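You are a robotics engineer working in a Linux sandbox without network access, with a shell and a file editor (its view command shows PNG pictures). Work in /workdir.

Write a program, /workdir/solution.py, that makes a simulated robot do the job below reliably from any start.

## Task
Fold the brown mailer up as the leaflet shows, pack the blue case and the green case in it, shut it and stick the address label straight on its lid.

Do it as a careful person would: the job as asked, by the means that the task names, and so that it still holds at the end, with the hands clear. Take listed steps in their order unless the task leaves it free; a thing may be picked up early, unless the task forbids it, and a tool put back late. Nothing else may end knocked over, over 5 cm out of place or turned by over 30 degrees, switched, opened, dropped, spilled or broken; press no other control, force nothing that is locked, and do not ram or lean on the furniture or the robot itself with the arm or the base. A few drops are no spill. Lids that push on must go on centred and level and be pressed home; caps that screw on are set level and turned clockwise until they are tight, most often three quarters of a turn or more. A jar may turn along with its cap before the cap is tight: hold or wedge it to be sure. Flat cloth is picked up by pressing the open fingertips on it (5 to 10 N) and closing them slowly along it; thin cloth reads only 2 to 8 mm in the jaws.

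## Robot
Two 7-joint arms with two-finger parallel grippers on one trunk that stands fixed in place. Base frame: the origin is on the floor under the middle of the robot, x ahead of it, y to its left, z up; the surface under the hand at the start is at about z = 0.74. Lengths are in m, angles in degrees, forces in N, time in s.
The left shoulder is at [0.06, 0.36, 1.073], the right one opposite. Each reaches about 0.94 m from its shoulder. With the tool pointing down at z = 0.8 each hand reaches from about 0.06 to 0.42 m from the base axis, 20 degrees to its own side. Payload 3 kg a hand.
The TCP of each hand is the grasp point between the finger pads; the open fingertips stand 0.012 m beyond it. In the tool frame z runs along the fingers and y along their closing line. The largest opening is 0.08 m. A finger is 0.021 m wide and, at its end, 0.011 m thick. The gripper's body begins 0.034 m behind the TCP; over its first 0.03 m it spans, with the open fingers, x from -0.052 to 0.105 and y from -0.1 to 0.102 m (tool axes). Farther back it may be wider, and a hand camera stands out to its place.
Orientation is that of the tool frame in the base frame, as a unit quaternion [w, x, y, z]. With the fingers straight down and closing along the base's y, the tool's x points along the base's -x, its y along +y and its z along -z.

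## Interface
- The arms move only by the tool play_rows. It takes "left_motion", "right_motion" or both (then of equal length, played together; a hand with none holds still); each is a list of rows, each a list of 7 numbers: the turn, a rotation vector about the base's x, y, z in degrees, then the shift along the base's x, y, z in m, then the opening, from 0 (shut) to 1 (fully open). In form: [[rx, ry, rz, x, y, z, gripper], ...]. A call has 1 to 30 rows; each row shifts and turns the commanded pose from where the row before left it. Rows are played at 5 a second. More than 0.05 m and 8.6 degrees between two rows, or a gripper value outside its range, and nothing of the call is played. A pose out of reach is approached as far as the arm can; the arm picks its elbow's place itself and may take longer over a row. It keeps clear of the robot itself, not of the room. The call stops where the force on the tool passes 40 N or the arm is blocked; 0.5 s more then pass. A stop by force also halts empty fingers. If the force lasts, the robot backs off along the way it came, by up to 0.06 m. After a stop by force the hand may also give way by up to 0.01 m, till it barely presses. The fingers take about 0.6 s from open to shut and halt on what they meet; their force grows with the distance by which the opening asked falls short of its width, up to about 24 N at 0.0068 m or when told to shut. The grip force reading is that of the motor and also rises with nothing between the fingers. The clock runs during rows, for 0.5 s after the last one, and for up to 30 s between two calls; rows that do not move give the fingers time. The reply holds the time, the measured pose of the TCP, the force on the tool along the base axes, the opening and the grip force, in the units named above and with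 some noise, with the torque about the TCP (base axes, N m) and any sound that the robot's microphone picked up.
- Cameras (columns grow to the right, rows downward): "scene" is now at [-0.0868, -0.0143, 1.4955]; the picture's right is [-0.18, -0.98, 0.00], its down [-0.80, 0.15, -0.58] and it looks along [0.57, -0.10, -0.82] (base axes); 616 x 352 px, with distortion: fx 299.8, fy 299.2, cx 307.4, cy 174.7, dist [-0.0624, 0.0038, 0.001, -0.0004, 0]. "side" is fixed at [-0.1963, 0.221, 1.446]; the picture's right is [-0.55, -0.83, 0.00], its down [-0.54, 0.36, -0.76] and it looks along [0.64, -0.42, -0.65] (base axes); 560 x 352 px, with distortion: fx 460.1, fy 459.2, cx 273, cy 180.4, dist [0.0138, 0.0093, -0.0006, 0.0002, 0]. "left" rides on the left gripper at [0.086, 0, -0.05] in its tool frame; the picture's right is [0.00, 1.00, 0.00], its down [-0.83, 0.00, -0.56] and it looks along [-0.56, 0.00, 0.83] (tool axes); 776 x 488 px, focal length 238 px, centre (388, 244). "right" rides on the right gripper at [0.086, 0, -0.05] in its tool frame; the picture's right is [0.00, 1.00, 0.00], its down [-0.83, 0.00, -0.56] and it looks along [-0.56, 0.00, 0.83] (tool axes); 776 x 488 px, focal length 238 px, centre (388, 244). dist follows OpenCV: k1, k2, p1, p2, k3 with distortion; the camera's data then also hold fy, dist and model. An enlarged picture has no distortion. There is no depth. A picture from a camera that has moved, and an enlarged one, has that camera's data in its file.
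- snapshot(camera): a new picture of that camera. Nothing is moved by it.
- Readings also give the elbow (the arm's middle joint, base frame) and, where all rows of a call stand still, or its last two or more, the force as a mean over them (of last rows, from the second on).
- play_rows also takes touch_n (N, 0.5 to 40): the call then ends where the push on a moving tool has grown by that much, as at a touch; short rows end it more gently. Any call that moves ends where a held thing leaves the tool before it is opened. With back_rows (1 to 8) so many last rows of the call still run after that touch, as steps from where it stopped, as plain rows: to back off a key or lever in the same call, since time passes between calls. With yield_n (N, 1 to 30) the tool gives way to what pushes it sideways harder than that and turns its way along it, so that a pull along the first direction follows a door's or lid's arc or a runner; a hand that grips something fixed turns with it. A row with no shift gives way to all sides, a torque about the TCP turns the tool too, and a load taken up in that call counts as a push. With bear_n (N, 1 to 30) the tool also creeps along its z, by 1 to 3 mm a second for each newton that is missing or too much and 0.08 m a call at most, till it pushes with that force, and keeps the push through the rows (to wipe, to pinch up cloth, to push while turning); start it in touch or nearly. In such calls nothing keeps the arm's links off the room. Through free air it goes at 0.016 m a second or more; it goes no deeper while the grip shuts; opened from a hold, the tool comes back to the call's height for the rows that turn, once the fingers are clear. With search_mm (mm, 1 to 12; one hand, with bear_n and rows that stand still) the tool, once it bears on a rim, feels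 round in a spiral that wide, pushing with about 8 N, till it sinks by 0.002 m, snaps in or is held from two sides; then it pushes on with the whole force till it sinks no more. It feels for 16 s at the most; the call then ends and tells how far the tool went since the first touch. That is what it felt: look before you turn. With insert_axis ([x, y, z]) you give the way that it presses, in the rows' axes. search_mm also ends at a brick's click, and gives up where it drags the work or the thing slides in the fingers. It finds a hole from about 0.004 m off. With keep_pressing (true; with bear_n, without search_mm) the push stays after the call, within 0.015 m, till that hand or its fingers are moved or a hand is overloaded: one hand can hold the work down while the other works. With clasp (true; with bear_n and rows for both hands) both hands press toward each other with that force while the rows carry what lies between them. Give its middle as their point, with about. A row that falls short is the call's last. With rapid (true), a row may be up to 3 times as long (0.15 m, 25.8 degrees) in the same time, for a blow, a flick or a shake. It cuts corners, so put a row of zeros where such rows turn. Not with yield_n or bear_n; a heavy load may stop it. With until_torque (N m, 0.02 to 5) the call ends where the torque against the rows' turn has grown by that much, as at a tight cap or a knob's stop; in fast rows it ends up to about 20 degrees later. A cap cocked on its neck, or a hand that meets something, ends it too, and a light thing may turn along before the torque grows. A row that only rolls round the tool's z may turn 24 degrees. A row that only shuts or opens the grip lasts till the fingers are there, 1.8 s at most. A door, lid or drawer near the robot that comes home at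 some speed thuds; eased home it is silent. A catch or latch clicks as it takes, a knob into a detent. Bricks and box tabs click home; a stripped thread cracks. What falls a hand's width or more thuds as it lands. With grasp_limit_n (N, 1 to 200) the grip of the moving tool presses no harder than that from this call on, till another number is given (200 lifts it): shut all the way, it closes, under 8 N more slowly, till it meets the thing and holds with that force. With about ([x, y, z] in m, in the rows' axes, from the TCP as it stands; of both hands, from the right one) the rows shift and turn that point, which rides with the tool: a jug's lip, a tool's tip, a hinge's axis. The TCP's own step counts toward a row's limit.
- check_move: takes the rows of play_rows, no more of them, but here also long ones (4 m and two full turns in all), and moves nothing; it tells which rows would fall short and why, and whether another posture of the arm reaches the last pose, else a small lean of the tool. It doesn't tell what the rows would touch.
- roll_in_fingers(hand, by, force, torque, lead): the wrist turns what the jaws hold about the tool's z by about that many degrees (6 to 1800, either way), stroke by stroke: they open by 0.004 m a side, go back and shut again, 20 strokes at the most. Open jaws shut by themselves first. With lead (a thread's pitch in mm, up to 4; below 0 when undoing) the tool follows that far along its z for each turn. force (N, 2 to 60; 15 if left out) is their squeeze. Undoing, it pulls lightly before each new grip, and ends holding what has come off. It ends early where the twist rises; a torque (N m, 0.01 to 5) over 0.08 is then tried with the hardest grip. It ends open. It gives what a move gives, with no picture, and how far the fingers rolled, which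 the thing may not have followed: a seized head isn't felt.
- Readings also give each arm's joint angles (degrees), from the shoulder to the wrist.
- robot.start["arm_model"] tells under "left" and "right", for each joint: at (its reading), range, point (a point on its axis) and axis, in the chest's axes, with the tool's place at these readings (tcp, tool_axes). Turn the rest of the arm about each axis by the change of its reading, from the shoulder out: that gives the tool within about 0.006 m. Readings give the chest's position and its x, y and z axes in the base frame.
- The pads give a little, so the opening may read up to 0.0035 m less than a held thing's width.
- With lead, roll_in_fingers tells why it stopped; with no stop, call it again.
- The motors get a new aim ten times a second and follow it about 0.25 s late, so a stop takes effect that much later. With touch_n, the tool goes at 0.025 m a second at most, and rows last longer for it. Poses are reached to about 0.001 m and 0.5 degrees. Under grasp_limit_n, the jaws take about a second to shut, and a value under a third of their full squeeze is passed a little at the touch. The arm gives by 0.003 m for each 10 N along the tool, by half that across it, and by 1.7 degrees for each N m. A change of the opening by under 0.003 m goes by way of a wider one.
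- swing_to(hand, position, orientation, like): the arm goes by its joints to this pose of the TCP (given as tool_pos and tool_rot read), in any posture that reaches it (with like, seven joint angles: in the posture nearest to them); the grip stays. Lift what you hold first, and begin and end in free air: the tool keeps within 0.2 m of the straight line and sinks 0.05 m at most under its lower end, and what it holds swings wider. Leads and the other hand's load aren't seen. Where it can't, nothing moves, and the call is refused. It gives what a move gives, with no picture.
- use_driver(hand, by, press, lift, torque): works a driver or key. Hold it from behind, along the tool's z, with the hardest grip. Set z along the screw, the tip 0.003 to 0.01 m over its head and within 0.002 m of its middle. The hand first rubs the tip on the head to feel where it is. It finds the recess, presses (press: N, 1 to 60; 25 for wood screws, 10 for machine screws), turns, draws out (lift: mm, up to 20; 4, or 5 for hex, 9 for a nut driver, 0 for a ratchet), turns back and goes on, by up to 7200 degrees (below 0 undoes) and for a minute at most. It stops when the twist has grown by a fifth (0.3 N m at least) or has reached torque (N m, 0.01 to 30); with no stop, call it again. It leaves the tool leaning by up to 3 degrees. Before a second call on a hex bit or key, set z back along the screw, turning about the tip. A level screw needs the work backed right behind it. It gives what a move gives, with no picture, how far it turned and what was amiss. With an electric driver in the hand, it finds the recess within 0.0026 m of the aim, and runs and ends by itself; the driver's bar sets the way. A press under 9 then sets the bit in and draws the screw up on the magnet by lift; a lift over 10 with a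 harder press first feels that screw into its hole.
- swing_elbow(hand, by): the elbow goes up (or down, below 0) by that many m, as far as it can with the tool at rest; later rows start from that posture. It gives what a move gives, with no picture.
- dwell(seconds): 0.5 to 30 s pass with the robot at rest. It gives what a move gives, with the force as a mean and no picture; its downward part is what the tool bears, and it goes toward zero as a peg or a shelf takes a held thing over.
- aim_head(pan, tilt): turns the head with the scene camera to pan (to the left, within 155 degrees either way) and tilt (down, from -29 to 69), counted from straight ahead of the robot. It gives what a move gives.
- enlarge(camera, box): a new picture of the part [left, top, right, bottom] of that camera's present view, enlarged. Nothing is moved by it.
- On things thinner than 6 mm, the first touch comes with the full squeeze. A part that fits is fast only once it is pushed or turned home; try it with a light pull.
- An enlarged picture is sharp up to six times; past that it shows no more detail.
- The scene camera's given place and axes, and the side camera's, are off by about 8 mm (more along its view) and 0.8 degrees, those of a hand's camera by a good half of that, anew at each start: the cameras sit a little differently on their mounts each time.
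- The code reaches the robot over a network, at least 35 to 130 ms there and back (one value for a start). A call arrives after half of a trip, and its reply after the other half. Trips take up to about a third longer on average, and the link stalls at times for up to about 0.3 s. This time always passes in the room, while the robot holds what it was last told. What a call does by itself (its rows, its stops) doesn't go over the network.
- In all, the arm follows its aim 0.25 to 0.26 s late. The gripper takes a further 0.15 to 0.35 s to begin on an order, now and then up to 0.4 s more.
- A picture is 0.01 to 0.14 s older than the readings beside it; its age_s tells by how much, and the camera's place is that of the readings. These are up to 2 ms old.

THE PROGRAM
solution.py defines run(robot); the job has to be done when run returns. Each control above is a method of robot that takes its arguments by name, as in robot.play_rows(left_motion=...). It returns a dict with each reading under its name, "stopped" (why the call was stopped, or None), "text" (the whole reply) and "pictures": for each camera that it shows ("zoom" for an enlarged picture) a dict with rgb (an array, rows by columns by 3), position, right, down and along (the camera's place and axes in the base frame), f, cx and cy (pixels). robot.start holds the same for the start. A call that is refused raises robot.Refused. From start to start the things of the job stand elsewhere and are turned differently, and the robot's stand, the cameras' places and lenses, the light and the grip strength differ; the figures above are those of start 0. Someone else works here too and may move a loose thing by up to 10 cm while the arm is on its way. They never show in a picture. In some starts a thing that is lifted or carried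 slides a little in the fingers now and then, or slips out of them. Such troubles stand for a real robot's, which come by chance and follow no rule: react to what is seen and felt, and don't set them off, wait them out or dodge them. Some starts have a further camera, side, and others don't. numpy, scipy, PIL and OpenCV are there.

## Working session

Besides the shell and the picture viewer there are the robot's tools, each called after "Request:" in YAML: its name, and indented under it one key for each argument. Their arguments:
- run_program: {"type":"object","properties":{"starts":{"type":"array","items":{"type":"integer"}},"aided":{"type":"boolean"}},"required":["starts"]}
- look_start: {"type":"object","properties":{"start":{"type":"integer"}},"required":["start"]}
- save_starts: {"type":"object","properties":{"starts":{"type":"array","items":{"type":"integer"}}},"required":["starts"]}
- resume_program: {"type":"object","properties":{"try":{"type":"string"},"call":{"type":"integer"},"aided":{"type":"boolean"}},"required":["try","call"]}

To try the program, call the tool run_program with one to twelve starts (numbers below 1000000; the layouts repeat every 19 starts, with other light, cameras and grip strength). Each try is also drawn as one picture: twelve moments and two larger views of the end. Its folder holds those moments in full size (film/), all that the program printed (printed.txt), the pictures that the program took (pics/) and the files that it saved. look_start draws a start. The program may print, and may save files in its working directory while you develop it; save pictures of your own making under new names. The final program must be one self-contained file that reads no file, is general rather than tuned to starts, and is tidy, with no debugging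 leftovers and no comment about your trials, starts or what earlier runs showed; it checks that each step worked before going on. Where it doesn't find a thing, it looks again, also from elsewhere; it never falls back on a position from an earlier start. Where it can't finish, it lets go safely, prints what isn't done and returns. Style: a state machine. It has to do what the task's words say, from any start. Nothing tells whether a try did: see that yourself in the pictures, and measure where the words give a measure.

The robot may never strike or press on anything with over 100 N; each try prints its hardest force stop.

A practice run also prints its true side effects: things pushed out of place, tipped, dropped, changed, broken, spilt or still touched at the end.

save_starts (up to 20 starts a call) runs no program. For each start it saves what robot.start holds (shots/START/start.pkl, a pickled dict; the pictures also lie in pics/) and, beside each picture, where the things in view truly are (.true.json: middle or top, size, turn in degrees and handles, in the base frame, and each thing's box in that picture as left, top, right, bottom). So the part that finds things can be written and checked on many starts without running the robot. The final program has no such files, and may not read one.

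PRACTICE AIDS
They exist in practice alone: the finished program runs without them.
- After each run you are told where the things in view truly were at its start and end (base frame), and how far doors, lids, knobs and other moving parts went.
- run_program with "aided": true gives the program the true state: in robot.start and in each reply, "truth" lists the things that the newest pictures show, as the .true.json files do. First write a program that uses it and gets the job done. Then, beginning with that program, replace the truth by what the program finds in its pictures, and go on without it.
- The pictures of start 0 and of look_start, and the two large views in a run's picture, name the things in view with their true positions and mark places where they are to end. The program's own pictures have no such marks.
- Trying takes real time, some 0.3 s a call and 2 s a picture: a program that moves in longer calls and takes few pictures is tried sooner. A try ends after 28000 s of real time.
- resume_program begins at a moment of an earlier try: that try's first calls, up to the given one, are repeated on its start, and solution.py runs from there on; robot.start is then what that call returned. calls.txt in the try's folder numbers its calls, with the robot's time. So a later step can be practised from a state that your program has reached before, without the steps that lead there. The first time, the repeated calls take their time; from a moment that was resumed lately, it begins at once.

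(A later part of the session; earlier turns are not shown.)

```bash
cd /workdir/dev; cat fold.py
```

```text
# ---------------------------------------------------------------- the blank (mm; x along the base, y toward the lid)

CARD = 3.0
HINGE_Z = CARD / 2
WALL_Y = 45.6        # front and back creases
WALL = 58.0          # height of the walls
RIM_Z = WALL + CARD
EAR_X = 80.0
SIDE_X = 83.2        # creases of the outer side walls
FLAP_X = 204.5       # ends of the side flaps
INNER_X = 76.5       # the inner walls, once rolled in
LID = 87.6
WING_X = 72.0
TUCK_Y = WALL_Y + WALL + LID
TUCK = 50.8
MIDDLE = (0, 30, 0)  # the flat blank needs least room when it turns about this point
BITE = 22.0          # how far the fingers reach past a flap's edge
CRUISE = 250.0       # height of the fingertips on the way


@dataclass
class Flap:
    """A flap of the flat blank: a point of its crease, where it points and its length."""
    name: str
    crease: np.ndarray
    outward: np.ndarray
    length: float

    def at(self, out, up):
        return self.crease + self.outward * out + UP * up

    def rim(self, angle, radius=None):
        """A point of the flap's outer face, as (out, up), with the flap bent up by that angle."""
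        radius = radius or self.length
        return radius * cos(angle) + HINGE_Z * sin(angle), HINGE_Z + radius * sin(angle) - HINGE_Z * cos(angle)


FRONT_WALL = Flap("front wall", vec(60, -WALL_Y, 0), FRONT, WALL)
TUCK_FLAP = Flap("tuck flap", vec(8, TUCK_Y, 0), BACK, TUCK)
SIDE_FLAP = Flap("side flap", vec(FLAP_X - 60, -20, 0), OUTWARD, 60)


class Folder:
    """The folding moves. A site's side tells at which end of the mailer, and with which hand, a move is made."""

    def __init__(self, hands):
        self.hands = hands

    def travel(self, site, pose, height=CRUISE):
        """Up, over and down to a pose."""
        hands, hand = self.hands, hand_at(site.side)
        start, level = hands.aim[hand], site.origin[2] + (height + TIP) * MM
        if start.p[2] < level - MM or start.width != pose.width:
            hands.move(hand, start.shifted(UP * max(0.0, level - start.p[2])), start.shifted(UP * max(0.0, level - start.p[2])).opened(pose.width))
        above = pose.shifted(UP * max(0.0, level - pose.p[2]))
        hands.swing(hand, above); note('travel', hand)
        hands.move(hand, pose)

    def land(self, hand, pose):
        """Comes down to just over a pose and feels for the surface."""
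        self.hands.move(hand, pose.raised(3), step=4, rest=2)
        self.hands.bear(hand, 4, rest=5, insert_axis=DOWN.tolist())

    def press(self, hand, pose, newtons):
        self.land(hand, pose)
        self.hands.bear(hand, newtons / 2, rest=2, insert_axis=DOWN.tolist())
        self.hands.bear(hand, newtons, rest=4, insert_axis=DOWN.tolist(), keep_pressing=True); note('hold', hand)

    def hold_flap(self, site):
        """Pins the blank down with two fingertips on a side flap."""
        pose = site.grip((138, 0, CARD + 4.4), leaning(OUTWARD, 30), OUTWARD, 64)
        self.travel(site, pose.raised(18), 110)
        self.press(hand_at(site.side), pose, 24)

    def hold_base(self, site):
        """Pins the flat blank down with two fingertips on its base."""
        pose = site.grip((70, 50, CARD + 4.4), leaning(OUTWARD, 30), OUTWARD, 76)
        self.travel(site, pose.raised(18), 110)
        self.press(hand_at(site.side), pose, 26)

    def hold_wall(self, site):
        """Pins the box down with two fingertips on a finished side wall."""
        self.hold_rim(site, site.grip((66, -6, RIM_Z + 7), leaning(OUTWARD, 70) * cos(9) + BACK * sin(9), leaning(INWARD, 160), 46))

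    def hold_corner(self, site):
        """Pins the box down at the front end of a side wall, clear of the lid's wing."""
        self.hold_rim(site, site.grip((69, -32, RIM_Z + 8), leaning(OUTWARD, 70), UP, 0))

    def hold_rim(self, site, pose):
        self.travel(site, pose.raised(15).backed(40), 130)
        self.hands.move(hand_at(site.side), pose.raised(15))
        self.press(hand_at(site.side), pose, 24)

    def let_go(self, site):
        hand = hand_at(site.side)
        pose = self.hands.aim[hand].raised(20)
        self.hands.move(hand, pose, pose.backed(50))

    def drag(self, site, places, shift, by, newtons=8, pace=3):
        """Presses shut fingertips on the flat blank at these places, and shifts and turns them about its middle."""
        hands, middle = self.hands, site.point(MIDDLE)
        poses = {hand: Site(middle + place, 0).grip((0, 0, CARD), DOWN, vec(0, 1 if hand == "left" else -1, 0), 0) for hand, place in places.items()}
        for hand, pose in poses.items():
            if np.linalg.norm(turn_between(hands.aim[hand].R, pose.R)) > 5:
                self.travel(site.facing(1 if hand == "right" else -1), pose.raised(40).shifted(pose.R[:, 0] * 60 * MM), 120)
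        hands.move_both({hand: [pose.raised(40), pose.raised(16)] for hand, pose in poses.items()})
        hands.move_both({hand: [pose.raised(3)] for hand, pose in poses.items()}, step=4, rest=2)
        hands.move_both({hand: [hands.aim[hand]] for hand in places}, rest=5, bear_n=4)
        paths = {hand: [hands.aim[hand].shifted(shift * part + turn(UP, by * part) @ place - place) for part in np.linspace(0, 1, 9)] for hand, place in places.items()}
        stopped = hands.play(paths, step=pace, bear_n=newtons); [note('dragged', hand) for hand in places]; stopped and print(stopped[:70])
        hands.move_both({hand: [hands.aim[hand].raised(40)] for hand in places})

    def raise_flap(self, site, flap, camera, newtons):
        """Stands a flat flap up by its edge with one pad, so that it stays half raised."""
        hands, hand = self.hands, hand_at(site.side)
        inward, length = site.vector(-flap.outward), flap.length
        pose = site.grip(flap.at(length + 7, 1), leaning(flap.outward, 3.6), camera, 60, flap.outward, 30)
        self.travel(site, pose.raised(17), 110)
        self.land(hand, pose)
        push = dict(bear_n=newtons, insert_axis=inward.tolist())
        hands.move(hand, hands.aim[hand].raised(GIVE * hands.force(hand)[2] + 0.3), rest=1)
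        hands.bear(hand, 3, rest=7, insert_axis=inward.tolist())
        hands.bear(hand, 4, insert_axis=DOWN.tolist())
        hands.move(hand, hands.aim[hand], rest=4, **push); note('met', hand)
        start = hands.aim[hand]

        def arc(angle, beyond=0.0):
            radius = length + beyond
            return start.raised(radius * sin(angle)).shifted(inward * (length - radius * cos(angle)) * MM)

        hands.move(hand, *[arc(angle) for angle in (0.5, 1.2, 2.2, 3.5, 5, 7, 9, 11, 13, 16)], **push); note('lifted', hand, 'now')
        if (hands.aim[hand].p - start.p) @ inward > 9 * MM:
            raise Trouble(f"the {flap.name} slipped off the finger")
        hands.move(hand, *[arc(*stage) for stage in ((22, 0), (30, -0.5), (38, -1), (46, -1.5), (54, -2), (62, -2), (72, -2.5), (86, -3))], step=6); note('86', hand, 'now')
        hands.move(hand, arc(70, 2), arc(55, 10), arc(55, 10).raised(15), step=20)

    def pinch_upright(self, site, flap, camera):
        """Stands a creased flap up with one pad, against the other hand's hold, and pinches it."""
        hands, hand = self.hands, hand_at(site.side)
        length = flap.length

        def pad(out, up, width=60):
            return site.grip(flap.at(out, up + 1.5), leaning(OUTWARD, 10), camera, width, flap.outward, width / 2)

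        self.travel(site, pad(length + 6, 20), 90)
        hands.move(hand, pad(length + 6, 4), pad(length - 2, 4), step=5); note('pad', hand)
        hands.move(hand, *[pad(length * cos(a) - 1, length * sin(a) - low) for a, low in ((26, 14), (34, 14), (42, 14), (50, 15), (60, 18))], step=5); note('60', hand)
        hands.move(hand, *[pad(out, length - BITE, width) for out, width in ((17, 52), (13, 44), (9, 36), (6, 28), (4, 20), (3, 12), (1, 2))], step=6)
        hands.move(hand, hands.aim[hand].opened(0), rest=1); note('pinch', hand, 'now')
        if not 0.5 < hands.width(hand) < 5:
            raise Trouble(f"the {flap.name} is not between the fingers")

    def fold_back_wall(self, site):
        """Pinches the tuck and draws lid and wall far over the base, so that the wall springs back upright."""
        hands, hand = self.hands, hand_at(site.side)

        def drawn(angle, radius=WALL + LID + 1):
            lean = np.interp(angle, [70, 155], [0, LEAN])
            reach = TUCK - BITE - HINGE_Z
            return site.grip((TUCK_FLAP.crease[0], WALL_Y + radius * cos(angle) - reach * sin(lean), HINGE_Z + radius * sin(angle) + reach * cos(lean)),
                             turn(OUTWARD, lean) @ leaning(OUTWARD, 10), OUTWARD, 0)

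        self.pinch_upright(site, TUCK_FLAP, OUTWARD)
        hands.move(hand, *[drawn(a) for a in range(10, 91, 10)], step=20); note('90', hand)
        hands.move(hand, *[drawn(a) for a in (100, 110, 120, 130, 140, 150, 158)], step=20, rest=2); note('over', hand)
        hands.move(hand, *[drawn(a, WALL + LID) for a in (140, 120, 100, 84)], step=30)
        hands.move(hand, hands.aim[hand].opened(40), rest=1)
        hands.move(hand, hands.aim[hand].raised(45))

    def fold_front_wall(self, site):
        """Pushes the half-raised front wall far over the base, so that it springs back upright."""
        hands, hand = self.hands, hand_at(site.side)
        flap = FRONT_WALL

        def pad(out, up):
            return site.grip((32, -WALL_Y - 9 - out, up), leaning(FRONT, 8), FRONT, 10)

        def tip(angle, radius):
            return pad(*flap.rim(angle, radius))

        self.travel(site, pad(62, 22), 90)
        hands.move(hand, pad(58, 10), pad(50, 13), pad(44, 21), pad(36, 28), pad(26, 35), pad(14, 40), tip(90, 42), step=8); note('90', hand)
        hands.move(hand, *[tip(a, r) for a, r in ((105, 42), (120, 42), (135, 41), (143, 40), (149, 39))], step=8, rest=2); note('over', hand)
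        hands.bear(hand, 15, insert_axis=DOWN.tolist()); note('15N', hand); hands.bear(hand, 26, rest=5, insert_axis=DOWN.tolist()); note('26N', hand, 'now')
        hands.move(hand, *[tip(a, 43) for a in (135, 120, 100, 80)], pad(16, 66), step=20)

    def fold_ear(self, site, end):
        """Sweeps an ear round with one finger, then squeezes it against its wall. `end` is 1 at the back, -1 at the front."""
        hands, hand = self.hands, hand_at(site.side)
        along, wall = leaning(OUTWARD, 67), WALL_Y + 6

        def finger(x, y):
            return site.grip((EAR_X + x, end * (wall + y), 36), along, UP, 46, (0, -end, 0), (46 + FINGER) / 2)

        def jaws(x, y, width):
            return site.grip((EAR_X + x, end * (wall + y), 36), along, UP, width)

        start = finger(33, 32)
        if np.linalg.norm(turn_between(hands.aim[hand].R, start.R)) > 5:
            self.travel(site, start.backed(45), 130)
        hands.move(hand, start.backed(45), start)
        hands.move(hand, *[finger(x, y) for x, y in EAR], step=7); note('swept', hand)
        hands.move(hand, *[jaws(-15, y, width) for y, width in ((6, 32), (1, 22), (-2, 14), (-3, 9))], rest=4); note('squeezed', hand)
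        hands.move(hand, *[jaws(x, y, width) for x, y, width in ((-15, -6, 26), (-13, -10, 42), (-6, -12, 52), (10, -12, 52))], step=6)
        hands.move(hand, hands.aim[hand].backed(65))

    def roll_side(self, site):
        """Rolls a half-raised side flap over the ears with one finger and squeezes its two walls together."""
        hands, hand = self.hands, hand_at(site.side)

        def finger(x, z, width, lean):
            return site.grip((x, -6, z), leaning(OUTWARD, lean), FRONT, width, INWARD, width / 2 + FINGER)

        def behind(outer, bend, width, lean):
            """The inner finger behind the inner wall, 16 mm from its edge."""
            inner = outer + bend
            edge = vec(SIDE_X, HINGE_Z) + HINGE_Z * vec(sin(inner), -cos(inner))
            edge += sum(length * vec(cos(a), sin(a)) for length, a in ((WALL, outer), (6.7, outer + bend / 2), (59.5, inner)))
            return finger(*edge - 16 * vec(cos(inner), sin(inner)), width, lean)

        def jaws(x, z, width):
            return site.grip((x, -6, z), DOWN, FRONT, width)

        start = len(hands.heard)
        hands.move(hand, finger(214, 75, 0, 17), finger(214, 25, 0, 17), step=25)
        hands.move(hand, *[finger(x, z, 0, 17) for x, z in ((212, 13), (199, 13), (193, 19), (186, 27), (177, 34), (166, 40))], step=8); note('behind', hand, 'now')
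        hands.move(hand, *[behind(*stage) for stage in ((6, 66, 0, 22), (18, 66, 0, 22), (30, 66, 0, 22), (40, 68, 20, 25), (52, 72, 50, 25), (65, 78, 74, 26))], step=12); note('up', hand, 'now')
        hands.move(hand, *[behind(*stage) for stage in ((75, 82, 76, 27), (82, 86, 74, 28), (85, 89, 64, 28), (87, 92, 55, 27), (88, 95, 50, 25))], step=7); note('flat', hand, 'now')
        hands.move(hand, *[finger(x, z, w, lean) for x, z, w, lean in ((33, 50, 46, 19), (33, 40, 44, 12), (32, 30, 44, 5), (32, 23, 44, 0))], step=5); note('down', hand, 'now')
        hands.move(hand, *[jaws(x, 23, width) for x, width in ((68, 38), (72, 31), (75, 24), (78, 17), (79, 13), (80, 0))], rest=1); note('shut', hand, 'now')
        for newtons in (14, 20, 24, 24):
            hands.move(hand, jaws(80, 20, 14), rest=1)
            hands.bear(hand, 6, rest=4)
            hands.bear(hand, newtons, rest=4); note('palm', hand)
            hands.move(hand, hands.aim[hand].opened(9.5), rest=2, patience=1)
            hands.move(hand, hands.aim[hand].opened(14), rest=1)
            hands.bear(hand, 23, rest=6); note('seated', hand)
            if "click" in hands.heard[start:]:
                break
        hands.move(hand, jaws(80, 23, 15), jaws(76, 23, 36), rest=1); note('opened', hand, 'now')
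        hands.move(hand, jaws(66, 30, 60), jaws(62, 55, 70), jaws(62, 80, 70), step=10)

    def fold_wing(self, site, crease, slope):
        """Sweeps a wing of the lid round with one finger, then squeezes it flat on the lid."""
        hands, hand = self.hands, hand_at(site.side)
        along, rest = leaning(OUTWARD, 67), crease[0] + 50 * cos(slope)

        def finger(x, y):
            return site.grip((WING_X + x, y, 104), along, UP, 56, FRONT, (56 + FINGER) / 2)

        def jaws(x, y, width):
            return site.grip((WING_X + x, y, 104), along, UP, width)

        start = finger(38, rest + 24)
        self.travel(site, start.backed(45), 170)
        hands.move(hand, start)
        hands.move(hand, finger(38, 50), *[finger(x, y) for x, y in WING[:3]], step=9); note('pushed', hand, 'now')
        hands.move(hand, *[finger(x, y) for x, y in WING[3:]], step=7); note('swept', hand, 'now')
        hands.move(hand, *[jaws(-26, y, width) for y, width in ((50, 42), (47, 28), (45, 14), (45, 0))], rest=3); note('squeezed', hand, 'now')
        hands.move(hand, *[jaws(x, y, width) for x, y, width in ((-26, 42, 26), (-22, 38, 48), (-10, 32, 70), (10, 32, 76))], step=6)
        hands.move(hand, hands.aim[hand].backed(65))

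    def lower_case(self, site, level):
        """Takes the held case into the box; the hand's body nudges the lid back."""
        hands, hand = self.hands, hand_at(site.side)

        def jaws(y, z, width=0):
            return site.grip((6, y, z), DOWN, OUTWARD, width)

        hands.move(hand, jaws(-52, 130), jaws(-52, 76), step=25, patience=0); note('before', hand)
        hands.move(hand, jaws(-2, 72), jaws(-1, 60), step=10, patience=0); note('nudged', hand, 'now')
        hands.move(hand, jaws(0, level), step=6, patience=0); note('lowered', hand, 'now')
        hands.move(hand, jaws(0, level, 59), rest=2); note('released', hand, 'now')
        hands.move(hand, jaws(-1, 72, 59), jaws(-52, 80, 59), jaws(-52, 130, 59), step=20)

    def crease_tuck(self, site, slope):
        """Pinches the tuck of the open lid and bends it forward about its crease."""
        hands, hand = self.hands, hand_at(site.side)

        def jaws(slope, lean, width=0):
            reach = TUCK - BITE
            return site.grip((10, WALL_Y + (WALL + LID) * cos(slope) - reach * sin(lean), HINGE_Z + (WALL + LID) * sin(slope) + reach * cos(lean)),
                             leaning(FRONT, lean), OUTWARD, width)

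        self.travel(site, jaws(slope, 0, 80).raised(50))
        hands.move(hand, jaws(slope, 0, 80), step=20)
        hands.move(hand, jaws(slope, 0), rest=1); note('pinch', hand, 'now')
        if not 0.5 < hands.width(hand) < 5:
            raise Trouble("the tuck flap is not between the fingers")
        taut = dict(bear_n=3, insert_axis=site.vector((0, cos(68), sin(68))).tolist())
        hands.move(hand, *[jaws(at, lean) for at, lean in zip(np.linspace(slope, 63, 10), np.linspace(0, 72, 10))], swing=4, **taut); note('bent', hand, 'now')
        hands.move(hand, jaws(68, 52), jaws(74, 40), jaws(78, 38)); note('back', hand, 'now')
        hands.move(hand, jaws(78, 38, 36), rest=1)
        hands.move(hand, hands.aim[hand].backed(45))

    def roof(self, site, back, lid, tuck, reach=30, lean=None, width=52):
        """The pose with one fingertip on the lid and one on the tuck, `reach` mm from their crease.

        `back` and `lid` are the slopes of back wall and lid. With `lean`, the rear finger stays in the air.
        """
        def along(angle):
            return vec(0, cos(angle), sin(angle))

        crease = vec(0, WALL_Y, HINGE_Z) + WALL * along(back) + LID * along(lid)
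        rear = crease - 26 * along(lid) + HINGE_Z * along(lid - 90)
        front = crease + reach * along(lid + tuck) + HINGE_Z * along(lid + tuck - 90)
        if lean is not None:
            return site.grip(front, leaning(FRONT, lean), OUTWARD, width, FRONT, width / 2)
        return site.grip((rear + front) / 2, np.cross(rear - front, OUTWARD), OUTWARD, np.linalg.norm(rear - front))

    def tip_lid(self, site, back, lid):
        """Pushes the lid forward by its tuck and bends the tuck in, till both lie between the fingertips."""
        hands, hand = self.hands, hand_at(site.side)
        start = self.roof(site, back, lid - 8, 48, lean=-25)
        hands.move(hand, hands.aim[hand].raised(45).opened(52), start.raised(45), start.raised(8))
        hands.move(hand, *[self.roof(site, back, *stage, 30, lean) for *stage, lean in ((lid - 4, 50, -25), (90, 55, -22), (102, 60, -16), (112, 66, -8))], step=7); note('tipped', hand, 'now')
        hands.move(hand, *[self.roof(site, back, *stage, 30, lean) for *stage, lean in ((118, 76, 4), (121, 87, 16), (122, 97, 28), (122, 106, 38))], step=5, swing=4); note('bent', hand, 'now')
        hands.move(hand, self.roof(site, back, 122, 110), rest=2); note('roof', hand, 'now')

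    def tuck_in(self, site, back):
        """Takes the lid down till the tuck is behind the front wall, then presses it home."""
        hands, hand = self.hands, hand_at(site.side)
        hands.move(hand, *[self.roof(site, back, lid, 110) for lid in (128, 134, 140, 146)], step=5, swing=3); note('146', hand, 'now')
        hands.move(hand, *[self.roof(site, back, lid, 110) for lid in (151, 156)], step=4, swing=3); note('in', hand, 'now')
        hands.move(hand, *[self.behind_lid(site, back, *stage) for stage in ((158, 30, 42), (162, 20, 48), (168, 5, 50))], step=4, swing=3); note('168', hand, 'now')
        hands.move(hand, *[self.behind_lid(site, back, *stage) for stage in ((173, -5, 50), (178, -12, 50))], step=4, swing=3); note('178', hand, 'now')
        hands.bear(hand, 8, rest=8, insert_axis=DOWN.tolist()); note('home', hand, 'now')
        hands.move(hand, hands.aim[hand].raised(15), step=4)
        hands.move(hand, hands.aim[hand].raised(60))

    def behind_lid(self, site, back, lid, lean, width):
        """The pose with only the rear fingertip on the lid."""
        at = vec(0, WALL_Y, HINGE_Z) + sum(length * vec(0, cos(a), sin(a)) for length, a in ((WALL, back), (LID - 26, lid), (HINGE_Z, lid - 90)))
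        return site.grip(at, leaning(FRONT, lean), OUTWARD, width, BACK, width / 2)
WING=((38,30),(37,12),(33,0),(22,-4),(8,-2),(-8,4),(-19,14),(-26,22))
EAR=((33,12),(32,2),(29,-6),(23,-13),(15,-18),(6,-19),(-4,-18),(-15,-15))
LEAN=10
```

```bash
cd /workdir/dev; cat dbg.py pipe.py e28.py mk.sh pr.sh; tail -15 ../runs/051_start8/calls.txt
```

```text
np.set_printoptions(precision=1,suppress=True,linewidth=220)
class D: pass
def short(n): return {'lid':'lid','tuck flap':'tuck'}.get(n[13:],''.join(w[0] for w in n[13:].split()))
def truth(cam=None):
    R=D.H.robot
    if type(R).__name__=='Mock': T=R.truth()
    else:
        T=D.H.reply.get('truth') or []
        if cam: T=R.snapshot(camera=cam).get('truth') or []
    for t in T: D.T[t['name']+(str(round(t['centre'][1],1)) if t['name']=='case' else '')]=t
    return T
def locate(cam='scene'):
    T={t['name']:t for t in truth(cam)}; t=T.get('brown mailer') or D.T['brown mailer']; c=vec(*t['centre']); yaw=t['yaw']
    for k in('outer wall','inner wall'):
        if 'brown mailer left '+k in T and 'brown mailer right '+k in T and 'pivot' in T['brown mailer left '+k] and not t.get('exact'):
            d=vec(*T['brown mailer right '+k]['pivot'])-T['brown mailer left '+k]['pivot']; yaw=(yaw+np.degrees(np.arctan2(d[1],d[0])))/2
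    D.S=Site(vec(c[0],c[1],.74),yaw); return D.S
def note(what,hand=None,look=False):
    H=D.H; S=D.S; s='%-8s t=%.0f'%(what,H.reply['clock'])
    if hand:
        m=H.measured(hand); s+=' %s p%s e%s F%s T%s w%.1f'%(hand[0],S.local(m.p),S.components(m.p-H.aim[hand].p)*1000,S.components(H.force(hand)),S.components(H.torque(hand))*100,H.width(hand))
        if what=='travel': s+=' q%s elbow%s'%(np.round(H.reply[hand+'_joint angles']).astype(int),np.round(np.array(H.reply.get(hand+'_elbow',0))*100))
    snd=[l for l in H.heard[getattr(D,'n',0):].split('\n') if 'sound' in l or 'click' in l or 'left the' in l]; D.n=len(H.heard)
    if type(H.robot).__name__=='Mock':
        if look: H.robot.log(what)
        return
    print(s,snd or '',end='' if look else '\n')
    if look:
        if look is True and D.pics: zoom()
        T=truth(look if look in HANDS else hand if (D.cam or look=='now') and hand else None)
        if look is True and D.pics: T=T+D.Z
        print(' |',' '.join('%s=%.0f'%kv for kv in {short(t['name']):t['now'] for t in T if 'now' in t and abs(t['now'])>1}.items()),*['@%s %.0f %.0f'%(S.local(vec(*t['centre'])).round(),wrap(t['yaw']-S.yaw),t['tilt']) for t in T if t['name']=='brown mailer'][-1:])
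def zoom(P=None,size=.2,cam='scene'):
    if type(D.H.robot).__name__=='Mock': return
    R=D.H.robot; c=D.cams.get(cam) or D.cams.setdefault(cam,R.snapshot(camera=cam)['pictures'][cam])
    d=(D.S.point((0,20,40)) if P is None else P)-c['position']; z=d@c['along']; u=c['f']*(d@c['right'])/z+c['cx']; v=c['f']*(d@c['down'])/z+c['cy']
    Hh,W=c['rgb'].shape[:2]; w=c['f']*size/z; h=w*Hh/W
    D.Z=R.enlarge(camera=cam,box=[int(max(0,u-w)),int(max(0,v-h)),int(min(W,u+w)),int(min(Hh,v+h))]).get('truth') or []
MODEL={'left': {'at': [20.43, -3.72, 5.09, 125.94, 0.39, 57.77, 25.32], 'range': [[-164.0, 164.0], [-99.0, 99.0], [-164.0, 164.0], [6.0, 174.0], [-164.0, 164.0], [-33.0, 179.0], [-209.0, 119.0]], 'point': [[0.06, 0.36, 0.0], [0.06, 0.36, 0.0], [0.0408, 0.3672, 0.3153], [0.1151, 0.3317, 0.3207], [0.4483, 0.1735, 0.1856], [0.4483, 0.1735, 0.1856], [0.5278, 0.1359, 0.0786]], 'axis': [[0.0, 0.0, -1.0], [0.3491, 0.9371, 0.0], [0.0608, -0.0227, -0.9979], [0.4307, 0.9025, 0.0058], [-0.7647, 0.3615, 0.5334], [0.4274, 0.9041, 0.0], [0.0, 0.0, 1.0]], 'slides': [False, False, False, False, False, False, False], 'tcp': [0.5278, 0.1359, -0.0214], 'tool_axes': [[-1.0, -0.0003, 0.0], [-0.0003, 1.0, 0.0], [0.0, 0.0, -1.0]]}, 'right': {'at': [3.0, -0.87, 0.99, 130.07, 0.02, 50.8, 3.96], 'range': [[-164.0, 164.0], [-99.0, 99.0], [-164.0, 164.0], [6.0, 174.0], [-164.0, 164.0], [-33.0, 179.0], [-209.0, 119.0]], 'point': [[0.06, -0.36, 0.0], [0.06, -0.36, 0.0], [0.0552, -0.3603, 0.316], [0.1375, -0.3545, 0.3172], [0.4864, -0.3302, 0.1385], [0.4864, -0.3302, 0.1385], [0.5742, -0.3241, 0.0315]], 'axis': [[0.0, 0.0, 1.0], [-0.0524, 0.9986, 0.0], [-0.0152, -0.0008, 0.9999], [-0.0696, 0.9976, -0.0003], [0.7731, 0.0538, -0.632], [-0.0694, 0.9976, 0.0], [0.0001, 0.0, -1.0]], 'slides': [False, False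, False, False, False, False, False], 'tcp': [0.5742, -0.3241, -0.0685], 'tool_axes': [[-1.0, -0.0003, -0.0001], [-0.0003, 1.0, 0.0], [0.0001, 0.0, -1.0]]}}
def run(robot):
    robot.start.setdefault('arm_model',MODEL)
    D.T={}; D.cams={}; D.Z=[]; D.pics=True; D.cam=False; D.H=Hands(robot); D.F=Folder(D.H); locate('scene')
    try: main(D.H,D.F,D.S)
    except (Trouble,robot.Refused) as e:
        print('TROUBLE',e,[l[:200] for l in D.H.reply['text'].split('\n') if not l.startswith(('clock','left_','right_','chest','head'))]); note('trouble','left'); note('trouble','right',True)
def here(side=1): truth('right' if side>0 else 'left'); return locate('scene').facing(side)
def tries(H,f,side,*a,n=4):
    for k in range(n):
        try: return f(here(side),*a)
        except Trouble as e:
            print('RETRY',str(e)[:260]); h=hand_at(side)
            if k==n-1: raise
            H.move(h,H.aim[h].opened(max(H.aim[h].width,H.width(h)+6))); H.move(h,H.aim[h].raised(30))
LEAN=10
def crease(H,F,flap,side=1,least=22):
    for k in range(7):
        try: tries(H,F.rock_flap,side,flap,OUTWARD,n=1)
        except Trouble: h=hand_at(side); H.move(h,H.aim[h].raised(25),grasp_limit_n=200)
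        truth(hand_at(side)) if 'brown mailer '+flap.name not in D.T else 0
        if D.T.get('brown mailer '+flap.name,{}).get('now',0)>=least: return
LEAN=10
def ang(n): return D.T.get('brown mailer '+n,{}).get('now',0)
def hold(H,F,side,wall='flap'):
    h=hand_at(side)
    if getattr(D,'held',None)==(h,wall):
        if H.force(h)[2]>12: return
        print('REHOLD',H.force(h)); H.move(h,H.aim[h].raised(25))
    getattr(F,'hold_'+wall)(here(side)); D.held=(h,wall)
def step(H,F,name,f,side,*a,wall='flap',ok=lambda:True,n=2,look='now'):
    h=hand_at(side)
    for k in range(n):
        hold(H,F,-side,wall)
        try:
            f(here(side),*a); note(name,h,look)
            if ok(): return
        except Trouble as e:
            print('RETRY',str(e)[:260]); H.move(h,H.aim[h].opened(max(H.aim[h].width,H.width(h)+6))); H.move(h,H.aim[h].backed(30))
    raise Trouble(name+' failed')
def side(H,F,s,wall):
    n='left' if s<0 else 'right'
    step(H,F,'RAISE',F.raise_flap,s,SIDE_FLAP,FRONT,4,wall=wall,n=3,ok=lambda:ang(n+' wall top')+ang(n+' inner wall')+ang(n+' outer wall')>18)
    step(H,F,'ROLL',F.roll_side,s,wall=wall,n=1,look=True)
def move_case(H,F,c,yaw,to,yaw2):
    S=Site(vec(*c,.74),wrap(yaw,180),-1); cam=S.components(vec(-1,1,0)); cam=vec(np.sign(cam[0]),0,0)
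    p=S.grip((0,0,4),DOWN,cam,80); F.travel(S,p.raised(30),100); H.move('left',p,step=10); H.move('left',p.opened(0),rest=2); note('case','left')
    q=Site(vec(*to,.74),yaw2,-1).grip((0,0,5),DOWN,cam,0); H.move('left',p.opened(0).raised(35),q.raised(35),q.raised(15),patience=0,step=25); H.move('left',q,step=5); H.move('left',q.opened(80)); H.move('left',q.opened(80).raised(100))
def arrange(H,F,goal,trials):
    for k in range(9):
        S=here(); d=goal.point(MIDDLE)-S.point(MIDDLE); a=wrap(goal.yaw-S.yaw); n,pace=trials[k%len(trials)]
        if np.linalg.norm(d)<.015 and abs(a)<5: break
        if np.linalg.norm(d)>.06: by=0; shift=d/.75; F.drag(S,{'right':-unit(d)*.03},shift,0,n,pace)
        else:
            by=np.clip(a/.75,-80,80); u=turn(UP,-by/2)@vec(0,.105,0); shift=d/.75
            F.drag(S,{'left':u,'right':-u},shift,by,n,pace)
        T=here(); print('DRAG',n,pace,'hand',shift*1000,by,'card',(T.point(MIDDLE)-S.point(MIDDLE))*1000,wrap(T.yaw-S.yaw),'t',H.reply['clock'])
def walls(H,F,S):
    step(H,F,'RAISE',F.raise_flap,1,FRONT_WALL,OUTWARD,7,wall='base',n=4,ok=lambda:ang('front wall')>24)
    F.let_go(S.facing(-1))
    step(H,F,'RAISE',F.raise_flap,1,TUCK_FLAP,OUTWARD,7,n=4,ok=lambda:ang('tuck flap')>18)
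    step(H,F,'BACK',F.fold_back_wall,1)
    step(H,F,'FRONT',F.fold_front_wall,1)
    for end,n in((-1,'front'),(1,'back')): step(H,F,'EAR',F.fold_ear,1,end,ok=lambda:ang('right %s ear'%n)>60 or ang('right %s ear'%n)==0)
    F.let_go(S.facing(-1))
    for end,n in((-1,'front'),(1,'back')): step(H,F,'EAR',F.fold_ear,-1,end,ok=lambda:ang('left %s ear'%n)>60 or ang('left %s ear'%n)==0)
    side(H,F,-1,'flap')
    F.let_go(S.facing(1))
    side(H,F,1,'wall')
    F.let_go(S.facing(-1)); note('END','right',True)
def main(H,F,S):
    D.held=('right','flap'); H.aim['right']=H.aim['right'].shifted(-UP*.007)
    side(H,F,-1,'flap')
    F.let_go(S.facing(1))
    side(H,F,1,'wall')
    F.let_go(S.facing(-1)); note('END','right',True)
#!/bin/bash
cd /workdir/dev; cat core.py kin.py fold.py dbg.py "$@" > ../solution.py
python /workdir/dev/stub.py
#!/bin/bash
d=$(ls -d /workdir/runs/${1:-*}* | tail -1); grep -v '^travel' $d/printed.txt | cut -c1-${2:-215}
287 393.2 s snapshot
288 395.1 s play_rows
289 395.9 s play_rows
290 396.1 s snapshot
291 397.9 s play_rows
292 398.1 s snapshot
293 400.2 s play_rows
294 402.1 s play_rows
295 402.2 s snapshot
296 403.9 s play_rows
297 404.1 s snapshot
298 406.3 s play_rows
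299 406.5 s enlarge
300 407.7 s play_rows
301 407.9 s enlarge
```

```bash
cd /workdir; ls runs/051_start8 runs/051_start8/film runs/051_start8/pics | head -80; cat dev/t.py dev/t13.py dev/t12.py dev/g.py; dev/pr.sh 051 | tail -12
```

```text
runs/051_start8:
calls.txt
film
film.png
pics
printed.txt
solution.py

runs/051_start8/film:
00_230s.png
01_231s.png
02_244s.png
03_256s.png
04_285s.png
05_300s.png
06_315s.png
07_332s.png
08_360s.png
09_362s.png
10_402s.png
11_408s.png

runs/051_start8/pics:
193_scene.json
193_scene.png
194_left.json
194_left.png
195_scene.json
195_scene.png
207_left.json
207_left.png
209_left.json
209_left.png
211_left.json
211_left.png
212_left.json
212_left.png
213_scene.json
213_scene.png
216_left.json
216_left.png
218_left.json
218_left.png
220_left.json
220_left.png
222_left.json
222_left.png
225_left.json
225_left.png
229_left.json
229_left.png
232_left.json
232_left.png
234_left.json
234_left.png
239_left.json
239_left.png
241_left.json
241_left.png
243_left.json
243_left.png
246_left.json
246_left.png
248_left.json
248_left.png
250_scene.json
250_scene.png
251_zoom.json
251_zoom.png
253_left.json
253_left.png
254_scene.json
254_scene.png
263_right.json
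263_right.png
264_scene.json
264_scene.png
276_right.json
276_right.png
278_right.json
"""harness: exec library + mock; call setup(...)"""
import sys; sys.path.insert(0,'/workdir/dev')
from mock import Mock
exec(''.join(open('/workdir/dev/'+f).read() for f in('core.py','kin.py','fold.py','dbg.py')))
QUIET=[False]
def note(what,hand=None,look=False):
    if look and not QUIET[0]: D.H.robot.log(what)
def setup(err=(0,0,0),zerr=0,**kw):
    r=Mock(c=(.5,0),yaw=-90,edge=.2,**kw); D.T={}; D.H=Hands(r); D.F=Folder(D.H); D.err=err; D.zerr=zerr; return r,D.H,D.F
def here(side=1):
    S=locate(); return Site(S.point((D.err[0],D.err[1],D.zerr)),S.yaw+D.err[2],side)
def par(f,jobs):
    import multiprocessing as mp,io,contextlib
    global _w
    def _w(j):
        o=io.StringIO()
        with contextlib.redirect_stdout(o):
            try: f(*j)
            except Trouble as e: print('TROUBLE',e); D.H.robot.log('x')
        return '%s %s'%(j,o.getvalue())
    with mp.Pool(2) as p:
        for s in p.imap(_w,jobs): print(s,end='',flush=True)

import io,contextlib,re
def boxed(err=(0,0,0),packed=False,cases=(),**sets):
    S=dict(fw=74,bw=72,lid=8,tuck=-8,rfe=88,lfe=88,rbe=88,lbe=88,row=47,low=47,rwt=47,lwt=47,riw=58,liw=58); S.update(sets)
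    r,H,F=setup(err,sets=S,now=dict(fw=84,row=89.5,low=89.5,rwt=90,lwt=90,riw=90.5,liw=90.5),cases=[(.504,0,.7512,-90),(.504,0,.7674,-90)] if packed else cases)
    log=r.log
    def short(t):
        o=io.StringIO()
        with contextlib.redirect_stdout(o): log(t)
        print(re.sub(r' ([lr]([fb]e|ow|wt|iw))=\S+|latch','',o.getvalue()),end='')
    r.log=short; return r,H,F
def shape(): return D.H.robot.ang()
exec(open('/workdir/dev/t.py').read())
def f(err,film=False,kw={}):
    r,H,F=boxed(err,packed=True,**{**dict(rw=100,lw=100,bw=80,lid=-6,tuck=51),**kw}); QUIET[0]=not film
    F.hold_corner(here(-1)); F.travel(here(),here().grip((0,0,230),DOWN,OUTWARD,52))
    if film: r.roll(film,az=-90,el=0,size=.28,at=(.5,0,.84)); r.nextf+=3
    try:
        a=shape(); S=here(); F.tip_lid(S,a['bw'],a['bw']+a['lid']); F.let_go(S.facing(-1)); F.tuck_in(S,a['bw']); r.log('end')
    finally:
        if r.frames: r.frames=r.frames[-24:]; r.save(6)
par(f,eval(sys.argv[1]))
exec(open('/workdir/dev/t.py').read())
def lid():
    a=shape(); return vec(WALL_Y+WALL*cos(a['bw']),HINGE_Z+WALL*sin(a['bw'])),a['bw']+a['lid']
def f(err,film=False):
    r,H,F=boxed(err); QUIET[0]=False
    F.hold_wall(here(-1)); r.log('hold')
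    if film: r.roll(.55,az=0,el=89,size=.3,at=(.54,-.08,.83)); r.nextf+=2.5
    try: F.fold_wing(here(),*lid()); r.log('end')
    finally:
        if r.frames: r.frames=r.frames[:20]; r.save(5)
par(f,eval(sys.argv[1]))
exec(''.join(open('/workdir/dev/'+f).read() for f in('core.py','kin.py','fold.py','dbg.py')))
rep={'chest position':[0,0,1.0723],'chest axes':np.eye(3).tolist()}
A={h:Arm(h,MODEL[h],rep) for h in HANDS}
NAMES='elbow forearm bulge wristcap link6 link7 body cam'.split()
def gap(pl,pr,ql=None,qr=None):
    ql=A['left'].posture(pl)[1] if ql is None else ql; qr=A['right'].posture(pr)[1] if qr is None else qr
    (c,r),(o,s)=A['left'].balls(ql),A['right'].balls(qr); d=(np.linalg.norm(c[:,None]-o,axis=2)-r[:,None]-s)*1000
    i,j=np.unravel_index(d.argmin(),d.shape); return '%.0f %s/%s'%(d.min(),NAMES[i//7],NAMES[j//7])
palm     t=384 r p[80.7 -5.8 26.4] e[0.7 0.2 2.2] F[-1.2  1.4  7.4] T[-8.9 10.3  1. ] w14.1  | row=89 riw=102 rfe=89 low=89 liw=99 lfe=89 rwt=72 lwt=81 rbe=89 lbe=89 fw=79 @[3. 4. 1.] -0 0
LEFT TOOL row 3
10       t=386 r p[80.7 -6.  27.3] e[ 0.7 -0.   3.1] F[ 2.6 -1.3  7.5] T[11.6  5.  -1. ] w9.7 ['stopped in row 3 (right hand): the held thing left the tool; the commanded pose is now the measured oneclock: 386.0'] |
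shut     t=388 r p[80.4 -5.9 27.3] e[0.4 0.1 3.1] F[-0.  -0.8  6.7] T[-9.4  4.2  2. ] w8.7  | row=90 riw=102 low=89 rfe=89 liw=99 lfe=89 rwt=78 lwt=81 rbe=89 lbe=89 fw=79 @[1. 4. 1.] -0 0
palm     t=393 r p[80.5 -3.9 25.3] e[0.5 2.1 4.1] F[ 1.6 -1.4 13.6] T[29.7  4.5 -4. ] w13.7 ['heard: click'] | riw=97 row=90 low=89 rfe=90 liw=99 lfe=89 rwt=82 lwt=81 rbe=89 lbe=89 fw=79 @[2. 4. 1.] -0 0
LEFT TOOL row 4
10       t=396 r p[80.2 -5.1 25.5] e[0.2 0.9 4.3] F[ 2.9  0.4 14.2] T[-38.6   5.8   5. ] w10.4 ['stopped in row 4 (right hand): the held thing left the tool; the commanded pose is now the measured oneclock: 395.9'] 
shut     t=398 r p[80.  -5.  25.5] e[-0.   1.   4.3] F[ 3.1 -0.8 17.1] T[-15.7   7.7   5. ] w8.5  | row=90 riw=97 low=89 rfe=89 liw=99 lfe=89 rwt=84 lwt=80 rbe=89 lbe=89 fw=79 @[-0.  5.  1.] 1 0
seated   t=402 r p[79.1 -5.2 24.7] e[-0.9  0.8  6.4] F[ 2.2 -4.5 21.5] T[-37.2  13.   12. ] w14.9  | row=90 riw=96 low=89 rfe=90 liw=99 lfe=89 rwt=83 lwt=80 rbe=89 lbe=89 fw=80 @[-0.  5.  1.] -0 0
opened   t=404 r p[76.8 -5.5 35.2] e[0.8 0.5 0.2] F[ 0.1 -0.9 -0.1] T[1.  0.1 1. ] w35.7  | riw=96 row=89 low=89 rfe=89 liw=99 rwt=83 lfe=89 lwt=80 rbe=89 lbe=89 fw=80 @[-0.  5.  1.] -0 0
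ROLL     t=406 r p[62.1 -5.6 90.3] e[ 0.1  0.4 -1.7] F[-0.   0.1 -1. ] T[-2.7 -3.2  1. ] w69.5  | low=89 liw=99 lfe=89 lwt=80 rwt=83 lbe=89 riw=96 row=89 rfe=89 rbe=89 @[-0.  5.  1.] -0 0
END      t=408 r p[62.1 -5.1 89.9] e[ 0.1  0.9 -2.1] F[-0.9  1.2 -0.8] T[-1.1  0.9  2. ] w69.5  | rwt=83 riw=96 row=89 rfe=89 lwt=80 low=89 rbe=89 lfe=89 liw=99 lbe=89 @[-0.  5.  1.] -0 0
```

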